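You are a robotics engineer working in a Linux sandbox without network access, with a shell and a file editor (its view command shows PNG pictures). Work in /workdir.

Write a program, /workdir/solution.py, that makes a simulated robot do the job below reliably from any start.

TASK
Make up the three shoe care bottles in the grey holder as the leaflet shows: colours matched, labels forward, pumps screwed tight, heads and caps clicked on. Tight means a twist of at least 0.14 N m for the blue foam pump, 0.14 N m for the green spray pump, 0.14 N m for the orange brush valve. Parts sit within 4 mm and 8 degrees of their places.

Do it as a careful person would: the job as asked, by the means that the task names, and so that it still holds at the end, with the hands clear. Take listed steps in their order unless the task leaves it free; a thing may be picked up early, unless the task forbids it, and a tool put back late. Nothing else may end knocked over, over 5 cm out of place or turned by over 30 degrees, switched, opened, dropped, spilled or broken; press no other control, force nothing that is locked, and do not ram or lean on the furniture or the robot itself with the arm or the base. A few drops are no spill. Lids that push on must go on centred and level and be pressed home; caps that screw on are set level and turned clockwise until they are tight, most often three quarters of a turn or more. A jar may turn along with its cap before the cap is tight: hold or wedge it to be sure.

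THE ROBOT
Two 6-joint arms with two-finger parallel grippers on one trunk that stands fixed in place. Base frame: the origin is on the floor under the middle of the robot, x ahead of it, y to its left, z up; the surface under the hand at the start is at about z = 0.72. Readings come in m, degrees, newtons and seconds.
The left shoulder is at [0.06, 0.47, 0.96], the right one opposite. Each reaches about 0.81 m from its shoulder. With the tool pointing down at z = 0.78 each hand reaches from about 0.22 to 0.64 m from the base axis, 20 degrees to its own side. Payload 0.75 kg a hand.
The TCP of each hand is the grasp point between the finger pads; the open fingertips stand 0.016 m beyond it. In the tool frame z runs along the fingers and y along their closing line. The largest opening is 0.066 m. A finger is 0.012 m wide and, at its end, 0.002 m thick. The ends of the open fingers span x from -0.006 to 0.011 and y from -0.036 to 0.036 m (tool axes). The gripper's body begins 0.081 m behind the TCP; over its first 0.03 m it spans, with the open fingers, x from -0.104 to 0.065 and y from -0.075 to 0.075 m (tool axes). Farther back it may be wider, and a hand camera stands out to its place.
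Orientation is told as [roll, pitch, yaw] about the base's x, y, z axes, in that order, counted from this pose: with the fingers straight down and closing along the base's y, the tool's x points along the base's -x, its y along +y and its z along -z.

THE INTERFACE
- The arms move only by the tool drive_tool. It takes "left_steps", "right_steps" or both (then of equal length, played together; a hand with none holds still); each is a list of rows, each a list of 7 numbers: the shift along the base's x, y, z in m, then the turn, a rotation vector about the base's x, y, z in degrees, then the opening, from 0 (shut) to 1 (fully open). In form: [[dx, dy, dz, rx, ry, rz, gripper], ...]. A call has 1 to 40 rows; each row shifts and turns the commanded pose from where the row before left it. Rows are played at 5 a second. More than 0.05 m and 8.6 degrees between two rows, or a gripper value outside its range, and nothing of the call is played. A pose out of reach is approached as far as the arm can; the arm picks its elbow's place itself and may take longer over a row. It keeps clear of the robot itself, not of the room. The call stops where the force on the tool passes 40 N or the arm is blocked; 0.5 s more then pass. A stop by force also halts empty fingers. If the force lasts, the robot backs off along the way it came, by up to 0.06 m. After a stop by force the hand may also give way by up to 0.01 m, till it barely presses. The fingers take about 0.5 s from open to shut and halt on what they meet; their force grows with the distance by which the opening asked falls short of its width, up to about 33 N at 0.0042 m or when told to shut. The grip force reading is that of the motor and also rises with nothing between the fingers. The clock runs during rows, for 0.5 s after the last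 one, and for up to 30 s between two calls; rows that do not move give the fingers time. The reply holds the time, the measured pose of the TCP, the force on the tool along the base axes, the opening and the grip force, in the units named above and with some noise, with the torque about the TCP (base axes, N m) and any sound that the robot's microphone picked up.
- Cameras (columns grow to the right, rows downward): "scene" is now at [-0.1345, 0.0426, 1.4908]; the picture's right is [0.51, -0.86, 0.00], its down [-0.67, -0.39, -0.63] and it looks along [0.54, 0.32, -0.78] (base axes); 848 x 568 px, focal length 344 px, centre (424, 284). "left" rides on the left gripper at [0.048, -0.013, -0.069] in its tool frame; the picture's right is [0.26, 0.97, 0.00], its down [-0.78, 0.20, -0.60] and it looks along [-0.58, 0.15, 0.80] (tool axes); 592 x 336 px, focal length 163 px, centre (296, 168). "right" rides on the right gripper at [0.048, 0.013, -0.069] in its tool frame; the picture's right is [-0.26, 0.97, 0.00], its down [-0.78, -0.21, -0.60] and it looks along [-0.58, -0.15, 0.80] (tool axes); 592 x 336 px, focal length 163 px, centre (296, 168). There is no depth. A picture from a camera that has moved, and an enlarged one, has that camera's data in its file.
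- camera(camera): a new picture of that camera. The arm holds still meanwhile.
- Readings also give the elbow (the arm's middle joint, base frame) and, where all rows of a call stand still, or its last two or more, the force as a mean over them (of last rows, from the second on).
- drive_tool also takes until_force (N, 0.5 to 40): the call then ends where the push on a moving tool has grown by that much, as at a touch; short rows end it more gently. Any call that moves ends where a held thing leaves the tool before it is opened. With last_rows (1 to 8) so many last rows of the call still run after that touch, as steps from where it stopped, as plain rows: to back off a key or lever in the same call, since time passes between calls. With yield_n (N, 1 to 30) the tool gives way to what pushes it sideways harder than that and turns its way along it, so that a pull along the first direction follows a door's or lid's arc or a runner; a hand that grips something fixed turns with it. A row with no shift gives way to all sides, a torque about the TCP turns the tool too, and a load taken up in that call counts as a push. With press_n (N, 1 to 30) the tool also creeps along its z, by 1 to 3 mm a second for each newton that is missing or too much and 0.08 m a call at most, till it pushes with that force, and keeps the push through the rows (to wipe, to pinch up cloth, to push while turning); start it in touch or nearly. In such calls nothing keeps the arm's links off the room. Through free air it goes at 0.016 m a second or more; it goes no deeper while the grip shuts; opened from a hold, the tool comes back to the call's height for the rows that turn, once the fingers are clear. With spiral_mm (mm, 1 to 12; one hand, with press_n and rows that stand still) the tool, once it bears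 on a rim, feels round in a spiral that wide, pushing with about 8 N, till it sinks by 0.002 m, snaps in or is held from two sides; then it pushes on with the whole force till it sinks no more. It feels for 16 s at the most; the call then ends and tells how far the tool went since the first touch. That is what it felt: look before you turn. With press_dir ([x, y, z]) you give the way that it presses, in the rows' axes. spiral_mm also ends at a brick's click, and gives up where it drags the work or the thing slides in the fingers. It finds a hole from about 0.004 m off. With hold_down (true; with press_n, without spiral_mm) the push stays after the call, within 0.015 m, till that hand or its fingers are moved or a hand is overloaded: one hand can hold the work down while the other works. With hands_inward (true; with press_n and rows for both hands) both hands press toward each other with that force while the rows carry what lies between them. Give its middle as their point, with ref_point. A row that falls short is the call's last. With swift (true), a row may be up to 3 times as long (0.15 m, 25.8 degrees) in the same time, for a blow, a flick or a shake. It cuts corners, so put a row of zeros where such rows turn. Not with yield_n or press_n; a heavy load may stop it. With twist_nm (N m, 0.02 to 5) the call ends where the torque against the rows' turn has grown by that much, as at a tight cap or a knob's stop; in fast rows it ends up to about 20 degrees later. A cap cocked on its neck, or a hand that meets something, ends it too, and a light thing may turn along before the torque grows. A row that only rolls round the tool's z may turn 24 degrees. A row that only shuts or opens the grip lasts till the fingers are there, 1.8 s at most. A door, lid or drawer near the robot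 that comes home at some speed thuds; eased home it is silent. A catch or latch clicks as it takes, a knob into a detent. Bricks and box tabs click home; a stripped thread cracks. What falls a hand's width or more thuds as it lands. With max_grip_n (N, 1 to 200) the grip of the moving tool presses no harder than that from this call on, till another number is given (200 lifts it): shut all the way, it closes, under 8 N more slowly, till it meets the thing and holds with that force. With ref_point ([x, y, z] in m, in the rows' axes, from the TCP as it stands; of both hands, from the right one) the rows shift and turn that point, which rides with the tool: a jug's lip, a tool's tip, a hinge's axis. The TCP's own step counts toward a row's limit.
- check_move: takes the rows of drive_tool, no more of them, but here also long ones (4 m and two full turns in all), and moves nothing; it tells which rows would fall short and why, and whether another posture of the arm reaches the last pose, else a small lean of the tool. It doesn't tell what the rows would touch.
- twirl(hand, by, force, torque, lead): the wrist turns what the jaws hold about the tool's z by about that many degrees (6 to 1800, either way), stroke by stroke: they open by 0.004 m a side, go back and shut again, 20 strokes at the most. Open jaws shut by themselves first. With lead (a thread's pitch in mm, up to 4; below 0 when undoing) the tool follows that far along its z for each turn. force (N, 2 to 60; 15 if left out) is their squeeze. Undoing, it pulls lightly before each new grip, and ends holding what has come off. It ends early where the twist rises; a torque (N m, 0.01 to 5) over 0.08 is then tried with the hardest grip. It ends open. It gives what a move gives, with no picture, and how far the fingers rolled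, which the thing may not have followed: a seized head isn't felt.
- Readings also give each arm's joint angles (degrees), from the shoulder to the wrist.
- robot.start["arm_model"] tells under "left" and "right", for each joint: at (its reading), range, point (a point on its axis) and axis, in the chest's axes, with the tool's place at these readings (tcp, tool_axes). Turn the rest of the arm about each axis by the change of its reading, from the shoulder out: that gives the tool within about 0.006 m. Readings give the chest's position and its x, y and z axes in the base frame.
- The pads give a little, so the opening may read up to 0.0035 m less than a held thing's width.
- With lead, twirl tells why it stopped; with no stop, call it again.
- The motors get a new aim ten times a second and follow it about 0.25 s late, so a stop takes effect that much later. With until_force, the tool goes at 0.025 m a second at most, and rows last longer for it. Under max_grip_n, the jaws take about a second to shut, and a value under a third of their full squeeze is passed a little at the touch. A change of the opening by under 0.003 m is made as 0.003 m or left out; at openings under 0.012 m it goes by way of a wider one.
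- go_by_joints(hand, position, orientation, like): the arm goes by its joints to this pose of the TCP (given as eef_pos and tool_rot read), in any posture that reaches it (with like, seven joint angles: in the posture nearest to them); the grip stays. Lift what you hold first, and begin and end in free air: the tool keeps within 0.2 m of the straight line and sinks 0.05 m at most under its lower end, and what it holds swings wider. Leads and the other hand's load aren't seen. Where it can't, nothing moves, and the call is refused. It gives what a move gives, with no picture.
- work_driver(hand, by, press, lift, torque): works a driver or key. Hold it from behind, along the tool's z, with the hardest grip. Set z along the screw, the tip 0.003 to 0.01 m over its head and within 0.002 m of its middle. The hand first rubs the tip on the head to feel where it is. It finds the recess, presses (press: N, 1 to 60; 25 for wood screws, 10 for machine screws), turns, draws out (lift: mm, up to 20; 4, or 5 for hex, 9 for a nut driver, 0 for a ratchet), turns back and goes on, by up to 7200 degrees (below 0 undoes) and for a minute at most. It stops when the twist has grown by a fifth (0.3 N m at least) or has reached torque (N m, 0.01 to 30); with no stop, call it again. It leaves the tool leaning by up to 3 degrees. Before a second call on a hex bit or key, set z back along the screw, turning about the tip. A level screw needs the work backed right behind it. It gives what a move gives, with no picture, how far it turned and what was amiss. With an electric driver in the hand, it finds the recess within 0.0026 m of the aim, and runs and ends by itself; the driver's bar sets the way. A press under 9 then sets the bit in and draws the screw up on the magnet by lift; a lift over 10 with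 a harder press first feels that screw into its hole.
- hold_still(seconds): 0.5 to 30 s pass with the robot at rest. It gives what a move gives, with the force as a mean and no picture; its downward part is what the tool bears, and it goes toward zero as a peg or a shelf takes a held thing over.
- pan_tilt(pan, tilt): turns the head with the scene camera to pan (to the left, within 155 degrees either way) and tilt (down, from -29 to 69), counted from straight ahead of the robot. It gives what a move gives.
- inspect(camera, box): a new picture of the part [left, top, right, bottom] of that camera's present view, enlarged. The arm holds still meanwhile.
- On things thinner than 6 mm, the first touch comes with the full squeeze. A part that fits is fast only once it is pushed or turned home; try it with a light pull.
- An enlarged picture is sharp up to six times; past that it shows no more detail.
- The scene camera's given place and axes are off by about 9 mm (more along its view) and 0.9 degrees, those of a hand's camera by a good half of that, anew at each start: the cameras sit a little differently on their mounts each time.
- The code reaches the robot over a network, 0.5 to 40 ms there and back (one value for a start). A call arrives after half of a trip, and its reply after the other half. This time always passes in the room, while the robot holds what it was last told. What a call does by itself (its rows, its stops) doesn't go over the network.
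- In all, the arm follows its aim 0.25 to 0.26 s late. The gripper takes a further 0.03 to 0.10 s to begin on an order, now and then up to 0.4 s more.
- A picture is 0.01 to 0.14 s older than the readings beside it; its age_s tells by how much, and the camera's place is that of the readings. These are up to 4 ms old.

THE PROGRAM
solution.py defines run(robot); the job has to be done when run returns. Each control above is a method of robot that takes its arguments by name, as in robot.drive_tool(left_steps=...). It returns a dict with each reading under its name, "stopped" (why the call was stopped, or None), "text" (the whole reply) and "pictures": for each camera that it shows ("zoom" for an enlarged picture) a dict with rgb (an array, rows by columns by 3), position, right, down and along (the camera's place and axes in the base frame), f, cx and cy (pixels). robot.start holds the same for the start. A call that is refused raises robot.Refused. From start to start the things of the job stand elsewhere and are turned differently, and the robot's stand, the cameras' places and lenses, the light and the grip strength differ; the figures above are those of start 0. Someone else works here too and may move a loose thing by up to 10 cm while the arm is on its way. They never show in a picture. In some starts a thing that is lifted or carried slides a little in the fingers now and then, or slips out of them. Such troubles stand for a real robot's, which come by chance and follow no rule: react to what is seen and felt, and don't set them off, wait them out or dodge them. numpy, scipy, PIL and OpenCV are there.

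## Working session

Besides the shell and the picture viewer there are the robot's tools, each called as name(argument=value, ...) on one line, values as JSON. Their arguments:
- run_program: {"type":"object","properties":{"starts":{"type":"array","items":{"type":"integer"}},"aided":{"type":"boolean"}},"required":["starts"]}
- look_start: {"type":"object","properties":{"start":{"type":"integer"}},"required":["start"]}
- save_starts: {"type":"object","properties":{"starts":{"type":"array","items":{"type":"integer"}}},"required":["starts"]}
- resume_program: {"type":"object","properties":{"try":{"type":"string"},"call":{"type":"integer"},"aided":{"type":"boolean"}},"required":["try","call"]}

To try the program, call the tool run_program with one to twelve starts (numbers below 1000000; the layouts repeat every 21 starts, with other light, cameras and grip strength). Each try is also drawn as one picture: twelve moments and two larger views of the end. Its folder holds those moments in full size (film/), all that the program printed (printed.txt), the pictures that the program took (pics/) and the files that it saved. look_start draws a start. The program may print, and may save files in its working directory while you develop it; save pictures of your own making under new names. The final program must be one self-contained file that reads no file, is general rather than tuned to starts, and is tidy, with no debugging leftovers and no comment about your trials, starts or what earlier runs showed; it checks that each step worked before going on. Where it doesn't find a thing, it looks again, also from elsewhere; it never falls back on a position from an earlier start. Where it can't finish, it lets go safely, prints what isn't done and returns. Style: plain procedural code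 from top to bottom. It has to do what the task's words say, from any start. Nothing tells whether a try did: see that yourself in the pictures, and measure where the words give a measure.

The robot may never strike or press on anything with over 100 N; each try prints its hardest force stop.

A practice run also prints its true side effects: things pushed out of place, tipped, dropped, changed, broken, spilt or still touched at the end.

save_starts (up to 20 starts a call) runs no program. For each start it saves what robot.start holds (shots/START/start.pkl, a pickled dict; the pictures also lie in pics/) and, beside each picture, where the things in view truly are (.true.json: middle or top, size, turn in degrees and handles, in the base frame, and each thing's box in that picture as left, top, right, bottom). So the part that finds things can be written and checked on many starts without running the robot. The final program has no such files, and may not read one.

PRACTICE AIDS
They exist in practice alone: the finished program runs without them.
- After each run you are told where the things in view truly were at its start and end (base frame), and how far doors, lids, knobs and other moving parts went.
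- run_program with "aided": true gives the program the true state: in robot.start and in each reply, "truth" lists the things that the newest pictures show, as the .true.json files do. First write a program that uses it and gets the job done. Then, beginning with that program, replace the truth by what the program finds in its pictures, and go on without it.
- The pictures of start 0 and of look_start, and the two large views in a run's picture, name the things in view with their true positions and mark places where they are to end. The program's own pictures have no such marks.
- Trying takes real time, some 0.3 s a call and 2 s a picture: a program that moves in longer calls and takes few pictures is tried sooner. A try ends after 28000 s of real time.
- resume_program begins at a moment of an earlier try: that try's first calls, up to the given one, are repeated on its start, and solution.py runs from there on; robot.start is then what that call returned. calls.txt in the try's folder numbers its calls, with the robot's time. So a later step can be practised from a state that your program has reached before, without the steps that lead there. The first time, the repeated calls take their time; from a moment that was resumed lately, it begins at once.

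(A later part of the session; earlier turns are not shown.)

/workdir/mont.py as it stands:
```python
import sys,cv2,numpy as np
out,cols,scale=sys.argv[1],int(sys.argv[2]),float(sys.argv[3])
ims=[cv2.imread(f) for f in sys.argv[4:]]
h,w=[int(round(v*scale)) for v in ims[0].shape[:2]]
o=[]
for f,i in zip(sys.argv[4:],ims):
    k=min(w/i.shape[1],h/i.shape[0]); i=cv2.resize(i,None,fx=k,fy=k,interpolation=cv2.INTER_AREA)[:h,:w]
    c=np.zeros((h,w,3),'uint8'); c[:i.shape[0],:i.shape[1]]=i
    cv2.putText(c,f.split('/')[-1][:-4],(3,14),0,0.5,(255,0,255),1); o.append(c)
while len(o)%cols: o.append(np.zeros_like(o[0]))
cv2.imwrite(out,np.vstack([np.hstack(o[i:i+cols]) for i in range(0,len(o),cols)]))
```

```bash
cd /workdir && sed -n '839,866p;1040,1120p' runs/028_start23/log.txt | cut -c1-260; python3 mont.py v/a.png 2 0.8 runs/028_start28/pics/006_scene.png runs/028_start28/pics/000_scene.png; ls runs/028_start23/film
```

```text
  #541  892.7 l 29 [273 502.6 1028] w45.1 g 0.1 F [-0.1 -0.5 0] T [-0.03 -0.05 0.06]  
      err [-0.27 0.33 0.23 0.09 -0.67 -0.88] way [1 -1 1 -1 1 1] [1.9 -0.5 -2.5]
FIT 99 s[-0 -0 0 0 0 0] Ho:625/702 R:305/307 bB:50/50 gB:117/117 oB:121/121 bP:137/139 gP:278/282 oP:604/610 bH:68/70 gH:118/118 oH:46/46 bC:70/70 gC:140/140 oC:70/70
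front label blue bottle 45.0 27.0
front label green bottle 31.0 19.0
front label orange bottle 40.0 27.0
CHECKPOINT 547 stock
PLAN green pump right cost 9.3 relay  w 35.2 lean 36 20 t 892.7
  #548  906.4 r 28 [390.4 -182.2 799] w43.9 g 0.0 F [-0.8 0.4 -0.2] T [-0.01 -0.03 0]  
      err [-0.22 -0.07 0.07 -0.83 0.24 0.57] way [1 1 -1 1 -1 -1] [-0.7 -1.9 -0.3]
FIT 100 r[-0.2 -0.2 -0.6 -0.1 0.1 0] s[-0.1 0 -0 -0 -0 -0] Ho:25/38 R:252/333 oB:0/3 gP:132/320 gH:70/87 bC:53/122
  refit green pump -58 0.41 [0 0 0 0 0 0] -60 0.42 [0.1 -0 -0 -0 -0 -0] -72 0.41 [0.1 -0 -0 -0 -0 -0]
  refit blue cap -16 0.43 [0 0 0 0 0 0] -22 0.43 [0 -0.1 0 -0.1 0 0] -63 0.30 [-5.8 13.9 0 0 -0 -0]
TROUBLE the green pump is not where it was
  #551  916.2 r 44 [281.1 -510.7 1061.5] w43.9 g 0.0 F [0 0.2 1.1] T [0.02 0.04 -0.04]  
  #552  917.6 r 44 [283.3 -510.8 1059.4] w43.9 g 0.1 F [1 0.5 -0.2] T [-0.02 -0.01 0.03]  
      err [-0.44 0.08 0.06 0.1 -0.12 -0.15] way [-1 1 1 -1 -1 -1] [0.1 -1.4 -0.6]
FIT 101 s[0 -0 0.1 0 0 0] Ho:625/702 R:305/307 bB:50/50 gB:117/117 oB:121/121 bP:138/139 oP:604/609 bH:69/70 gH:118/118 oH:46/46 bC:70/70 gC:140/140 oC:70/70
front label blue bottle 45.0 27.0
front label green bottle 31.0 19.0
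front label orange bottle 40.0 27.0
  guess green pump view 2 [389 -132 744] [0.73 -0.53 -0.42] own 0.59 all 67/126
  guess green pump view 2 [395 -135 738] [-0.72 0.7 0] own 0.99 all 278/282
  guess green pump view 2 [395 -134 738] [-0.72 0.69 0.02] own 1.00 all 281/283
  guess green pump view 2 [385 -130 747] [0.64 -0.74 0.22] own 0.52 all 101/182
CHECKPOINT 558 stock
PLAN orange pump left cost 1.7 final  w 35.2 lean 30 60 t 917.6
  #559  927.9 l 29 [367 185.7 803.4] w45.1 g 0.1 F [0.2 -0.6 0] T [-0.01 0.03 0]  
screwed True 0.1
  #658 1145.3 l 35 [269.7 502 1028.8] w45.1 g 0.0 F [-1.2 -0.7 0] T [0 -0.02 -0.01]  
      err [-0.61 -0.29 0.48 0.51 -0.16 -0.46] way [1 -1 1 -1 1 1] [-1.6 -0.8 -1.4]
FIT 118 s[0 0.1 0.2 -0 0 -0] Ho:635/731 R:306/307 bB:50/50 gB:117/117 oB:29/38 bP:135/137 gP:278/282 oP:62/62 bH:69/70 gH:118/118 oH:46/46 bC:70/70 gC:140/140 oC:70/70
front label blue bottle 45.0 26.0
front label green bottle 31.0 18.0
front label orange bottle 40.0 25.0
CHECKPOINT 664 stock
PLAN green pump right cost 10.4 relay  w 12.8 lean 52 30 t 1145.3
  #665 1160.5 r 47 [400.7 -213.2 812.8] w20.2 g 0.1 F [-1.8 -0.2 0.8] T [-0.03 -0.04 0.05]  
  #666 1162.4 r 47 [400.9 -207.2 785.3] w20.2 g 0.0 F [-0.3 0.2 0] T [-0.05 -0.03 -0.02]  
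      err [0.11 0.03 -0.03 0.11 -0.25 0.42] way [1 1 -1 1 -1 1] [0.2 0.2 -0.6]
FIT 119 r[0.8 0 -0.1 -0.1 -0.1 -0.1] s[-0.1 0 -0 -0 -0 -0] Ho:24/24 R:238/241 oB:0/10 bP:0/2 gP:173/289 oP:8/34 gH:70/104 bC:52/66
  refit green pump 57 0.60 [0 0 0 0 0 0] 53 0.60 [0.1 -0 -0.1 -0 -0 0] 39 0.60 [-0 0 0 -0 -0 -0]
room 8.0 8.0 opening 19.8
  #669 1165.4 r  7 [403 -186.3 770.2] w20.2 g 0.0 F [-0.7 -0.6 0.5] T [-0.06 -0.02 -0.01]  
      err [0.12 -0.08 -0.11 -0.1 -0.25 0.54] way [1 1 -1 1 -1 -1] [0.5 0.6 0.2]
FIT 120 r[0 0.2 0.5 0 0 -0] s[-0.1 0 0 -0 -0 -0] Ho:24/24 R:238/241 gP:151/265 oP:8/35 gH:70/92 bC:52/52
  refit green pump 37 0.57 [0 0 0 0 0 0] 30 0.57 [0 -0 -0.1 0 0 0] 21 0.57 [-0 0 0 -0 -0 -0]
room 8.0 8.0 opening 19.8
  #672 1167.8 r  4 [402.9 -186.9 769.7] w20.2 g 0.1 F [-0.5 -0.5 -0.3] T [0.05 -0.05 0.01]  
      err [0.01 -0.02 0.08 0.23 -0.14 0.06] way [0 0 0 -1 0 0] [0.3 -0.3 -0.2]
    settled True 1 0.4
  #673 1169.5 r 10 [404.6 -179.1 764] w20.2 g 0.1 F [1.5 0.4 0] T [-0.06 -0.01 0.07]  stopped in row 5 (right hand): the force on the tool passed its limit at 55 N (the readings are from after the stop); the commanded pose is now the measured one
      err [-2.94 -4.06 3.8 -2.79 0.63 0.01] way [1 1 -1 1 -1 -1] [-2.3 -22.2 17.5]
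  #674 1171.6 r  8 [399.2 -209.7 783.6] w20.2 g 0.0 F [-0.8 -0.8 -0.8] T [-0.01 -0.04 -0.03]  
      err [-0.39 0.37 0.05 -0.46 0.5 0.89] way [-1 -1 1 -1 1 1] [-1.6 -2.1 -2.1]
TROUBLE the fingers met something at the green pump
  #675 1180.3 r 47 [303.2 -476.2 1032.4] w20.2 g 0.0 F [1.3 -0.4 0] T [0.05 -0.02 0]  
  #676 1182.2 r 47 [283 -511.8 1053.9] w20.2 g 0.1 F [-0.8 0.4 -1.3] T [-0.01 -0.01 0.01]  
      err [-0.97 -0.26 0.9 0.47 -0.39 0.69] way [-1 -1 1 -1 1 -1] [-2.8 -1.7 -3.7]
FIT 121 s[0 0 0.1 -0 0 -0] Ho:639/734 R:305/307 bB:50/50 gB:117/117 oB:29/38 bP:135/137 gP:277/282 oP:62/62 bH:69/70 gH:118/118 oH:46/46 bC:70/70 gC:140/140 oC:70/70
front label blue bottle 45.0 26.0
front label green bottle 31.0 19.0
front label orange bottle 40.0 25.0
CHECKPOINT 682 stock
PLAN green pump right cost 11.7 relay  w 35.2 lean 25 20 t 1182.2
  #683 1198.6 r 42 [404.2 -168 809] w41.2 g 0.0 F [-1 -0.7 0.1] T [0.01 0.05 -0.05]  
  #684 1199.7 r 42 [404.2 -168.1 809] w41.2 g 0.2 F [0.9 0.3 -0.9] T [0 0.04 0]  
      err [0.08 -0.16 -0.53 -1.11 0.55 1.26] way [-1 1 -1 1 -1 -1] [1.2 -0.1 2.4]
FIT 122 r[-1.7 -0.4 0.4 -0.1 0.2 0.1] s[-0.1 0 -0 -0 -0 0] Ho:24/32 R:249/367 gP:171/318 gH:20/28 bC:54/122
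  refit green pump 24 0.54 [0 0 0 0 0 0] 18 0.54 [0 -0 -0.1 -0 -0 0] -18 0.50 [-7.2 9.4 -0 -0 -0 -1.8]
  refit blue cap -14 0.44 [0 0 0 0 0 0] -20 0.44 [0.1 -0 0 -0 0 -0] 13 0.63 [-9.4 7.6 0 -0 -0 -0]
room 2.1 2.1 opening 40.7
  #687 1203.1 r  8 [399.6 -157.7 780.2] w41.2 g 0.1 F [-1.5 -1.4 0] T [0.02 0.01 -0.01]  
      err [-0.13 0 0.22 0.24 0.21 -0.63] way [1 1 -1 1 -1 -1] [-1.4 -1.1 -0.6]
FIT 123 r[-2.2 -1.5 -1.1 0.1 -0.3 -0.1] s[-0 0 -0.1 0 -0 0] Ho:24/30 R:239/382 gP:186/342 gH:0/3 bC:70/113
  refit green pump 30 0.54 [0 0 0 0 0 0] 19 0.54 [0 -0 -0.1 -0 -0 -0] 94 0.69 [-8.6 8.5 -0 0 0 0.5]
room 2.1 -5.3 opening 40.7
  #690 1206.2 r  7 [402.9 -168 806.2] w41.2 g 0.1 F [1 0.2 -0.8] T [-0.01 -0.03 -0.05]  
      err [0.03 -0.01 0.07 0.01 -0.13 -0.19] way [-1 -1 1 -1 1 1] [-0.1 0 -0.3]
TROUBLE there is less room round the green pump than it seemed
  #691 1215.3 r 42 [281.9 -512.1 1058.8] w41.2 g 0.0 F [0.3 1 0.5] T [0.03 0.02 -0.05]  
  #692 1216.3 r 42 [282.2 -512.3 1058.2] w41.2 g 0.1 F [0.5 0 0.6] T [-0.03 0.01 -0.06]  
      err [-0.22 0.18 -0.06 0.09 -0.01 -0.02] way [-1 1 1 -1 -1 -1] [0.4 -0.6 -0.4]
FIT 124 s[0.1 -0 -0 -0 0 0] Ho:642/737 R:305/307 bB:50/50 gB:117/117 oB:29/38 bP:136/138 gP:130/243 oP:62/62 bH:69/70 gH:118/118 oH:46/46 bC:11/70 gC:140/140 oC:70/70 bC[-0.6 -1.4 0 0 -0 0]
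  refit blue cap -66 0.03 [0 0 0 0 0 0] 64 1.00 [9.8 -7 -0 -0 0 0]
front label blue bottle 45.0 30.0
front label green bottle 31.0 16.0
front label orange bottle 40.0 25.0
CHECKPOINT 698 stock
PLAN green pump right cost 12.0 relay  w 4.4 lean 18 10 t 1216.3
  #699 1232.7 r 42 [408.5 -175.1 811.5] w25.2 g 0.1 F [0.3 1 0.9] T [-0.03 0.03 0.01]  
  #700 1233.6 r 42 [407.2 -176 811] w25.2 g 0.1 F [-0.9 -0.6 0.2] T [0.03 -0.04 0.02]  
      err [0.14 -0.16 0.43 0.3 -0.2 -0.62] way [-1 1 1 1 -1 -1] [-2.3 0.3 -0.3]
FIT 125 r[-0.8 -1.1 1.6 -0.2 -0.2 -0.2] s[-0 0 0 0 -0 0] Ho:36/49 R:281/300 oB:10/28 gP:122/250 oP:0/3 gH:96/113 oH:15/15 bC:71/106
  refit green pump -10 0.48 [0 0 0 0 0 0] 223 0.89 [8.5 -8.4 -0 -0 -0 0.2]
room 11.8 11.2 opening 24.9
  #703 1236.8 r  9 [418.5 -171.2 769.3] w25.2 g 0.0 F [-1 -0.9 -0.3] T [0.03 -0.03 -0.03]  
      err [0.22 -0 0.17 -0.34 -0.02 0.42] way [-1 1 -1 1 -1 -1] [-2 0.1 -0.9]
FIT 126 r[-0.1 0.4 1.7 -0 -0.1 -0] s[-0.1 0 0 -0 -0 -0] Ho:24/24 R:238/241 gP:209/241 gH:76/82 bC:52/69
room 11.8 11.0 opening 24.9
  #706 1238.7 r  4 [420.3 -171.7 771] w25.2 g 0.0 F [-0.6 -1.1 0.7] T [-0.01 0 0.01]  
      err [-0.04 -0.11 0.12 -0.04 -0.01 -0.18] way [0 0 0 -1 -1 0] [-0.2 -0.5 0.4]
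    settled True 1 0.6
  #707 1240.8 r  8 [421 -169.3 762.8] w26.7 g 0.0 F [0.8 2.3 4.4] T [-0.02 -0.06 0.02]  stopped in row 7 (right hand): the force on the tool passed its limit at 40 N (the readings are from after the stop); the commanded pose is now the measured one
      err [-0.59 -2 0.67 -0.45 1.94 0.32] way [1 1 -1 1 -1 -1] [-1 -4.1 13.2]
  #708 1243.3 r 10 [418 -184.9 811.3] w25.4 g 0.0 F [1.3 1 -0.2] T [0 0.01 0]  
      err [0.02 -0.17 0.4 0.12 -0.54 -0.08] way [-1 -1 1 -1 1 1] [-0.2 -0.4 -0.2]
TROUBLE the fingers met something at the green pump
  #709 1252.4 r 44 [279.6 -513.8 1061.8] w25.4 g 0.0 F [0.1 0.4 1.5] T [0.01 0.04 0.01]  
00_0s.png
01_60s.png
02_122s.png
03_164s.png
04_242s.png
05_348s.png
06_479s.png
07_664s.png
08_928s.png
09_1087s.png
10_1272s.png
11_1437s.png
```

View /workdir/v/a.png

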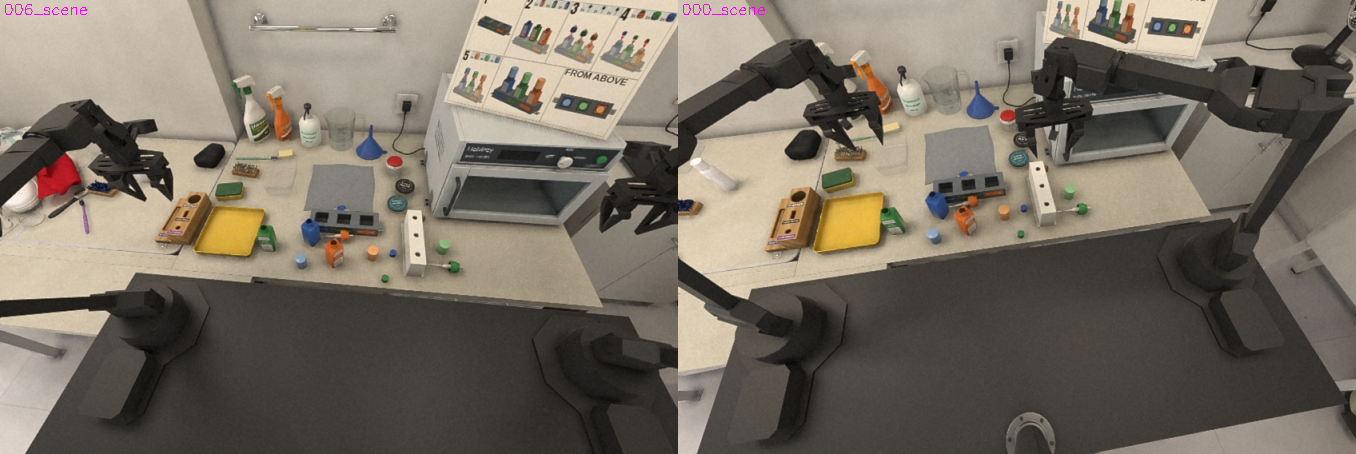

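View /workdir/runs/028_start28/fit001.jpg

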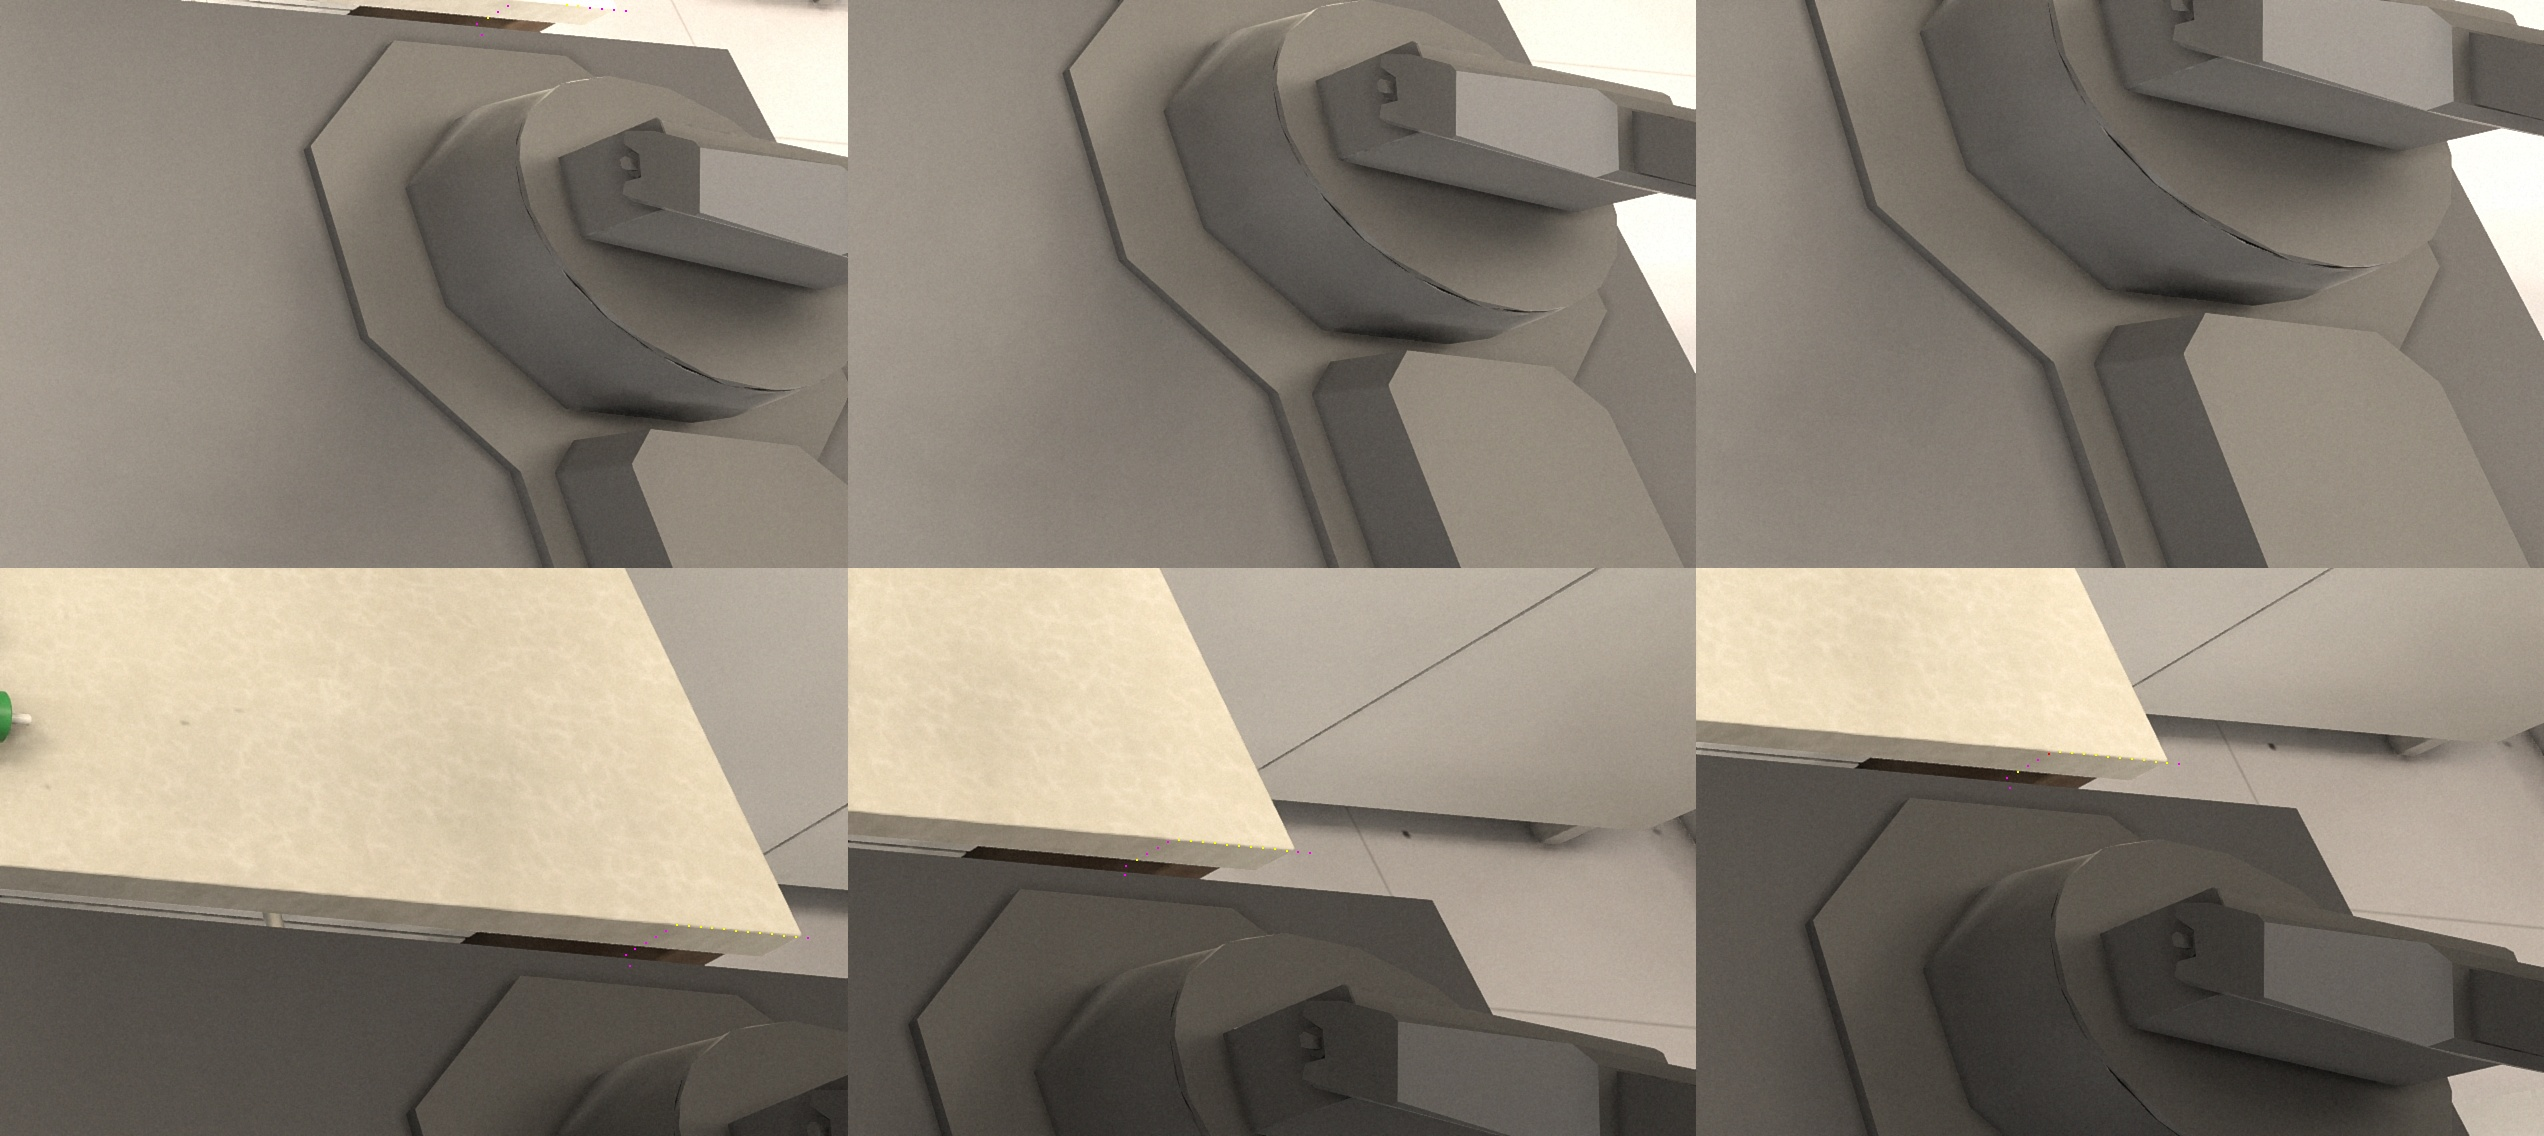

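```bash
cd /workdir && sed -n '1,60p' runs/028_start23/log.txt | grep -vE "guess|err" | cut -c1-330; grep -n "^FIT" runs/028_start23/log.txt | grep " r\[" | cut -c1-200 | awk 'NR%4==0' | head -30; python3 mont.py v/a.png 2 0.75 runs/028_start23/fit002.jpg runs/028_start23/fit003.jpg runs/028_start23/fit100.jpg runs/028_start23/fit122.jpg
```

```text
  #1    5.8 l 15 [279.4 499.3 1029.2] w66.0 g 0.0 F [-0.4 -0.3 -0.2] T [0 -0.01 -0.02]  
  #2   12.4 r 30 [280.8 -499.6 1026.9] w66.0 g 0.1 F [0 -1 0.8] T [0.01 0.03 -0.05]  
FIT 1 s[-0.3 -1.2 -1.5 0.1 -0.1 0] Ho:869/900 R:306/309 bB:280/284 gB:462/472 oB:135/135 bP:61/61 gP:280/284 oP:286/311 bH:70/70 gH:119/119 oH:46/46 bC:70/70 gC:140/140 oC:70/70
  #11   42.4 r 24 [327 -100.8 969.9] w66.0 g 0.1 F [0.1 -1.1 -0.6] T [0.01 0 -0.04]  
FIT 2 r[-10.1 16.1 26.7 1.9 -4.7 3.9]  Ho:72/183 R:113/113 bB:33/80 gB:84/96 oB:36/66 gP:58/61 oP:25/34 bH:14/23 gH:18/18 oH:13/13 bC:57/57 gC:66/66 oC:49/49 gC[-0.4 1 0 0 -0 -0]
  refit blue bottle -14 0.41 [0 0 0 0 0 0] -20 0.41 [0.1 -0.3 -0 0.1 -0 1.3] -15 0.51 [-6.7 -23.5 0 0 0.1 -24.6]
  #13   45.7 r 10 [379.7 -37.7 929.9] w66.0 g 0.1 F [1.8 1.7 -0.4] T [0.03 0.05 0.03]  
FIT 3 r[-5.7 -8.5 -1.9 -0.4 0.6 0.1]  Ho:205/215 R:78/78 bB:0/8 gB:24/53 oB:27/65 bP:6/15 bH:29/34 gH:44/44 oH:10/10 gC:56/56 oC:57/62
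  refit orange bottle -11 0.42 [0 0 0 0 0 0] -18 0.40 [4.5 0.6 0 -0 0 -17] -31 0.38 [0.1 0.3 0 0 -0 1.2]
  #15   52.4 r 27 [276.5 -502.2 1054.1] w66.0 g 0.0 F [-1.2 0 -0.7] T [-0.01 -0.06 0]  
  #16   56.8 l 19 [330.1 260.2 969.8] w66.0 g 0.0 F [0.2 0.3 0] T [0.03 0 -0.01]  
FIT 4 l[-6.2 7.9 3.7 -2 2.3 3.7]  Ho:130/140 R:77/78 bB:92/93 gB:86/95 oB:31/45 bP:15/16 oP:45/50 bH:18/21 oH:16/16 bC:19/23 gC:49/49 oC:50/50 bB[0.4 0.8 -0 0 -0 -0] bH[-0.8 0.2 -0 -0 0 -0] oH[-0 -0.8 0 -0 -0 0] gC[-0 -0.8 0 -0 -0 0]
  #18   60.4 l 12 [379.1 198.7 928.7] w66.0 g 0.2 F [-1 0.8 0] T [0.02 0.02 -0.01]  
FIT 5 l[-2.3 0.4 -1.8 -0.1 -0.1 0.1]  Ho:308/334 R:26/27 gB:22/31 oB:77/90 bP:22/22 oP:124/125 bH:20/28 oH:19/19 bC:3/3 oC:68/68 bP[0.1 -0.2 0.1 1 -0.2 -0.8]
label blue bottle [[59, 0], [0, 0], [0, 0], [0, 0]]
label green bottle [[73, 0], [0, 0], [0, 0], [0, 0]]
label orange bottle [[50, 40], [0, 0], [0, 0], [0, 0]]
  #20   70.1 l 39 [493.8 224.8 869.1] w66.0 g 0.0 F [-2.1 1 -0.7] T [-0.02 -0.01 0.03]  
FIT 6 l[2 -1.1 1.4 0.3 0.1 -0.2]  Ho:167/195 bB:167/210 gB:144/170 oB:101/113 bP:14/46 oP:194/238 bB[-1.7 0.2 0 0 -0 0.6] gB[-1.3 0.1 0 -0 0 -0.5] oB[-1.6 0.2 0 0 -0 0.4] bP[-0.5 0.3 0.1 -0.6 -1.9 2.9] oP[1.4 -0 -1.1 0.3 -0 1.1]
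  refit blue pump -42 0.04 [0 0 0 0 0 0] 41 1.00 [-3.2 2.3 0.7 4 -4 -0.1]
label blue bottle [[59, 0], [70, 0], [0, 0], [0, 0]]
label green bottle [[73, 0], [68, 67], [64, 5], [0, 0]]
  #23   79.8 l 42 [473.4 467 878.7] w66.0 g 0.1 F [1.5 0.2 -0.7] T [-0.02 0.03 -0.01]  
  #24   80.7 l 42 [474.3 467.7 878.7] w66.0 g 0.1 F [1.4 0.7 0.1] T [0 -0.03 0.05]  
FIT 7 l[-2.9 2.8 -1.7 -0.2 0.1 0.4]  Ho:57/57 bB:92/98 gB:7/10 bP:6/13 oP:73/80 gC:52/52 bB[1.2 -1.3 0 -0 -0 -1.1] oP[-0.2 0.4 -0.6 0.4 -0.2 -0.9]
label blue bottle [[59, 0], [70, 0], [70, 70], [70, 1]]
  #27   86.5 l 22 [271.5 505.2 1031.5] w66.0 g 0.0 F [0.2 1.1 0] T [-0.04 -0.02 -0.02]  
FIT 8 s[-0.4 -0.8 -0.7 0 -0 0] Ho:853/881 R:305/307 bB:278/282 gB:462/475 oB:136/136 bP:40/61 gP:278/282 oP:283/312 bH:70/70 gH:118/118 oH:46/46 bC:70/70 gC:140/140 oC:70/70 gB[1.2 0.2 0 -0 0 0.1] oB[1.4 0.3 0 -0 0 -0.7] bH[1.3 -0.1 0 -0 -0 -0] oH[0.1 0.8 0 -0 0 -0] bC[-0.8 0.2 -0 -0 -0 0]
CHECKPOINT 33 stock
84:FIT 12 l[0.1 -0.2 0.6 -0 -0.1 0] r[-1.8 -0.3 -1.9 0.2 -0.4 0.1] s[-0.2 0.2 -0.1 0 0 0] Ho:323/379 R:6/6 gB:67/83 oB:58/66 bP:123/288 oP:81/102 oB[1.8 0.5 0 -0 0 0.6] bP[0.5 -1.2 3 -2.3 0.8 1.3]
107:FIT 16 l[-0.4 1 0.8 -0.2 0.2 -0] r[-0.4 0 -0.8 0 -0.1 0] s[0.1 0 -0.1 -0 0 -0] Ho:39/39 bB:155/162 gB:187/199 oB:9/9 bP:413/542 oP:53/59 oH:7/7 bC:0/7 gC:76/76 oC:20/20 bP[0.9 0.4 -0 -0 0 2]
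154:FIT 24 l[0 0 -0 0 -0 0] r[0.1 0 0.1 0 -0 -0]  Ho:139/156 bB:218/222 gB:52/62 oB:133/133 oP:101/116 gC:5/5
210:FIT 34 l[0.4 0.5 -1 -0 -0.1 -0.1] r[-0.3 0.1 -0.5 -0.1 0.2 0.2] s[-0 -0.2 -0.1 0 0 0] Ho:389/503 bB:123/140 gB:201/258 oB:195/221 oP:204/205 oC:38/38 oP[-0.1 0 -0.1 -0.8 0.3 -0.5]
247:FIT 38 l[-0.3 0.1 -0 -0 0 -0] r[0.1 0.1 0.1 -0 0 0.1] s[0 -0.1 -0 0 -0 0] Ho:383/498 bB:124/143 gB:201/258 oB:198/219 oP:205/205 oC:41/41
303:FIT 42 l[0 -0.1 0.1 0 -0 -0] r[0.1 -0 0.1 -0 0 0]  Ho:37/183 bB:99/99 gB:141/203 oB:123/147 oC:18/18
349:FIT 46 l[-0.1 0.1 0.3 0 0 0] r[-0 0.1 0.1 -0 -0 0] s[0 -0 0 0 0 0] Ho:384/507 bB:182/184 gB:199/265 oB:201/226 oP:204/205 oC:26/26
385:FIT 50 l[-0 -0 -0 0 0 0] r[0.1 0.1 0 -0.1 0 0] s[0 -0 -0 0 0 0] Ho:359/474 bB:128/147 gB:200/259 oB:199/221 oP:202/205 oC:39/39
436:FIT 54 l[-0 -0.1 0 -0 -0 -0] r[-0 -0 0 -0 -0 0] s[0 0 0 0 -0 0] Ho:352/475 bB:181/186 gB:198/264 oB:201/226 oP:205/205 oC:24/24
476:FIT 58 l[0 -0 0 0 -0 -0] r[0.1 -0.7 -0.2 -0.2 -0 -0.1]  Ho:11/89 bB:5/74 gB:1/62 oB:0/38 bP:1/76 oP:10/125 gC:0/9
523:FIT 66 l[0.7 -0.1 0.1 -0 -0 -0] r[-0.2 0.2 0.1 0.2 -0.2 0.1]  Ho:23/116 R:12/151 bB:2/26 gB:3/26 oB:21/36 bP:1/15 gP:1/15 oP:7/27 gC:0/14 oC:6/33
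569:FIT 72 l[0.3 -0.1 0.3 -0 0 0] r[-0.1 -0.1 -0.2 0 -0 0] s[0 -0 0.1 0 -0 -0] Ho:646/880 R:182/275 bB:25/86 gB:41/79 oB:189/248 gP:1/1 oP:168/262 bH:30/30 oC:22/27
640:FIT 80 l[0.1 0.1 -0.1 -0 -0 -0] r[0.1 -0 -0.1 -0 -0 0]  Ho:186/220 R:32/32 bB:70/74 gB:222/231 oB:18/33 bH:27/28 oH:28/28 oC:59/59
703:FIT 90 l[-0.1 0.2 0.2 -0 -0 0] r[0 -0.1 -0 -0 -0 -0] s[0.1 -0 -0.1 0 0 0] Ho:122/192 R:97/97 bB:157/248 gB:174/179 oB:150/150 bP:316/558 oP:50/60 bH:27/29 oH:3/3
727:FIT 94 l[-0.1 -0.1 0.2 0 -0 0] r[0 -0 0 -0 -0 -0] s[-0 0 -0 0 0 0] Ho:136/198 bB:56/92 gB:111/111 oB:102/102 bP:134/251 oP:203/206 bH:28/48 oC:65/65
873:FIT 103 l[-0.7 -0.5 -0 0.1 0 0.1] r[2.1 -0.6 -1 0.2 0 -0.1]  Ho:172/202 bB:38/43 gB:34/50 oB:1/40 bP:96/110 oP:186/324 bH:31/35 oH:18/18 gC:56/56 oC:43/43 oP[0.5 0.4 -1.2 -0 0 0.2]
902:FIT 107 l[0.8 0.1 -0.5 0.1 0.2 0.1] r[-0.6 0.3 -0.6 -0.1 -0.3 -0.4]  Ho:15/37 bB:11/24 gB:122/182 oB:44/97 bP:30/98 oP:215/390 gC:7/12
927:FIT 111 l[-0.3 -0.3 0.8 0.1 -0.1 -0] r[-0.1 -0.1 0.1 -0 -0 -0]  Ho:50/90 bB:1/7 gB:58/72 oB:80/110 bP:23/38 oP:99/184 oP[0.1 0.2 0.1 -0.1 -1.1 0]
1052:FIT 119 r[0.8 0 -0.1 -0.1 -0.1 -0.1] s[-0.1 0 -0 -0 -0 -0] Ho:24/24 R:238/241 oB:0/10 bP:0/2 gP:173/289 oP:8/34 gH:70/104 bC:52/66
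1105:FIT 125 r[-0.8 -1.1 1.6 -0.2 -0.2 -0.2] s[-0 0 0 0 -0 0] Ho:36/49 R:281/300 oB:10/28 gP:122/250 oP:0/3 gH:96/113 oH:15/15 bC:71/106
1158:FIT 131 r[1.6 -4.6 -2.6 -0.5 -0.2 -0.2] s[-0 -0 -0 0 -0 0] Ho:15/17 R:304/322 oB:1/14 gP:287/307 oP:0/4 gH:65/80 bC:64/90 gC:6/8 oC:0/4 gP[-5.6 4.5 -0 0 -0 0.3]
1205:FIT 137 r[1.1 1.7 0.4 0.1 -0.1 0.1] s[-0 -0 -0 0 -0 -0] Ho:26/38 R:166/257 oB:0/2 gP:159/265 gH:18/72 bC:47/109 gH[-0.9 -1.3 -0 -0 0 0]
```

View /workdir/v/a.png

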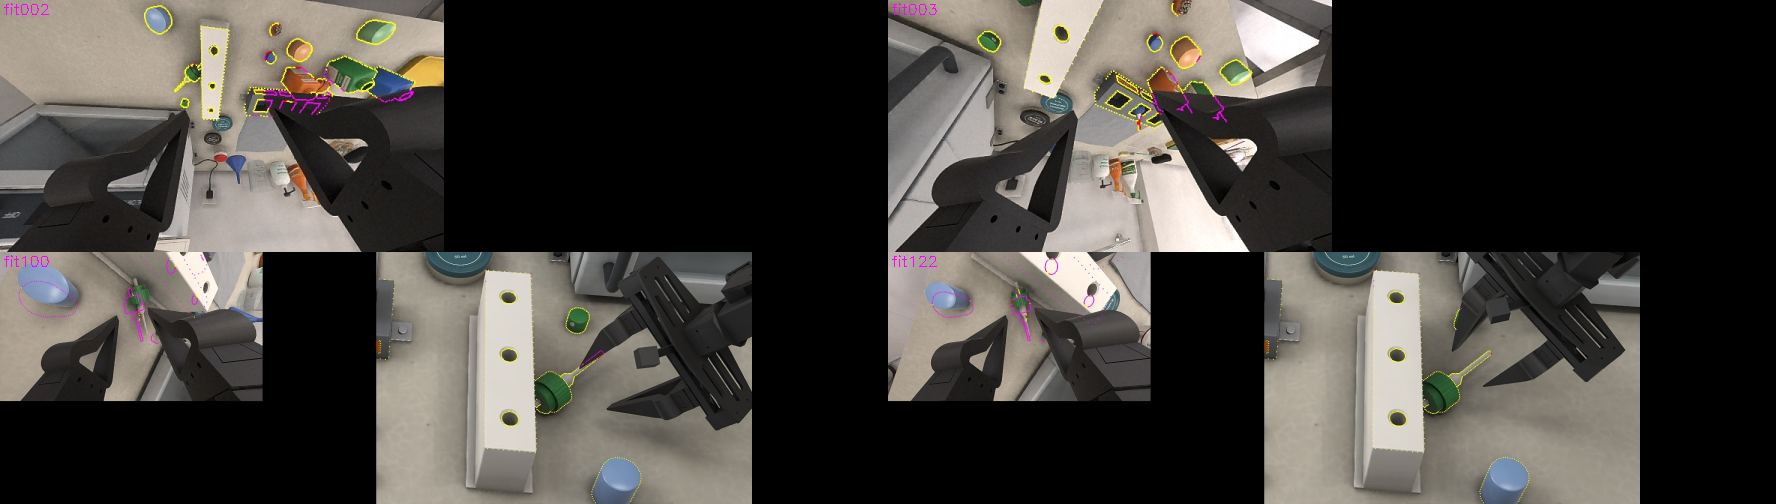

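```bash
cd /workdir && wc -l src/*.py && ls
```

```text
   105 src/a_base.py
   109 src/b_shapes.py
   287 src/c_vision.py
   256 src/d_arms.py
   361 src/e_look.py
   535 src/f_plan.py
   186 src/g_move.py
   406 src/h_handle.py
   115 src/i_job.py
  2360 total
__pycache__
build.py
cal1.py
cal2.py
cal3.py
cal4.pkl
cal5.py
cal6.py
cal7.py
cal8.py
debug.py
dev.py
dimfit.py
e1.py
e2.py
e3.py
e_.py
ed.py
ends_ok.pkl
exp1.py
exp10.py
exp11.py
exp12.py
exp13.py
exp2.py
exp20.py
exp3.py
exp4.py
exp5.py
exp6.py
exp7.py
exp8.py
exp9.py
exph.py
fr1.py
fr2.py
fr3.py
fr4.py
h_handle_old.py
layouts.pkl
lg.sh
mock.py
mont.py
ortho.py
pics
plot.py
rss.py
runs
servo.pkl
servo2.pkl
shots
solution.py
src
src_v1
src_v2
src_v3
src_v4
start0
summ.py
sv1.py
t1.py
t10.py
t11.py
t12.py
t13.py
t14.py
t15.py
t16.py
t17.py
t18.py
t19.py
t2.py
t20.py
t21.py
t22.py
t23.py
t24.py
t25.py
t26.py
t27.py
t28.py
t29.py
t3.py
t30.py
t31.py
t32.py
t33.py
t34.py
t35.py
t36.py
t37.py
t38.py
t4.py
t40.py
t41.py
t42.py
t43.py
t44.py
t5.py
t6.py
t7.py
t8.py
t9.py
v
xlib.py
```

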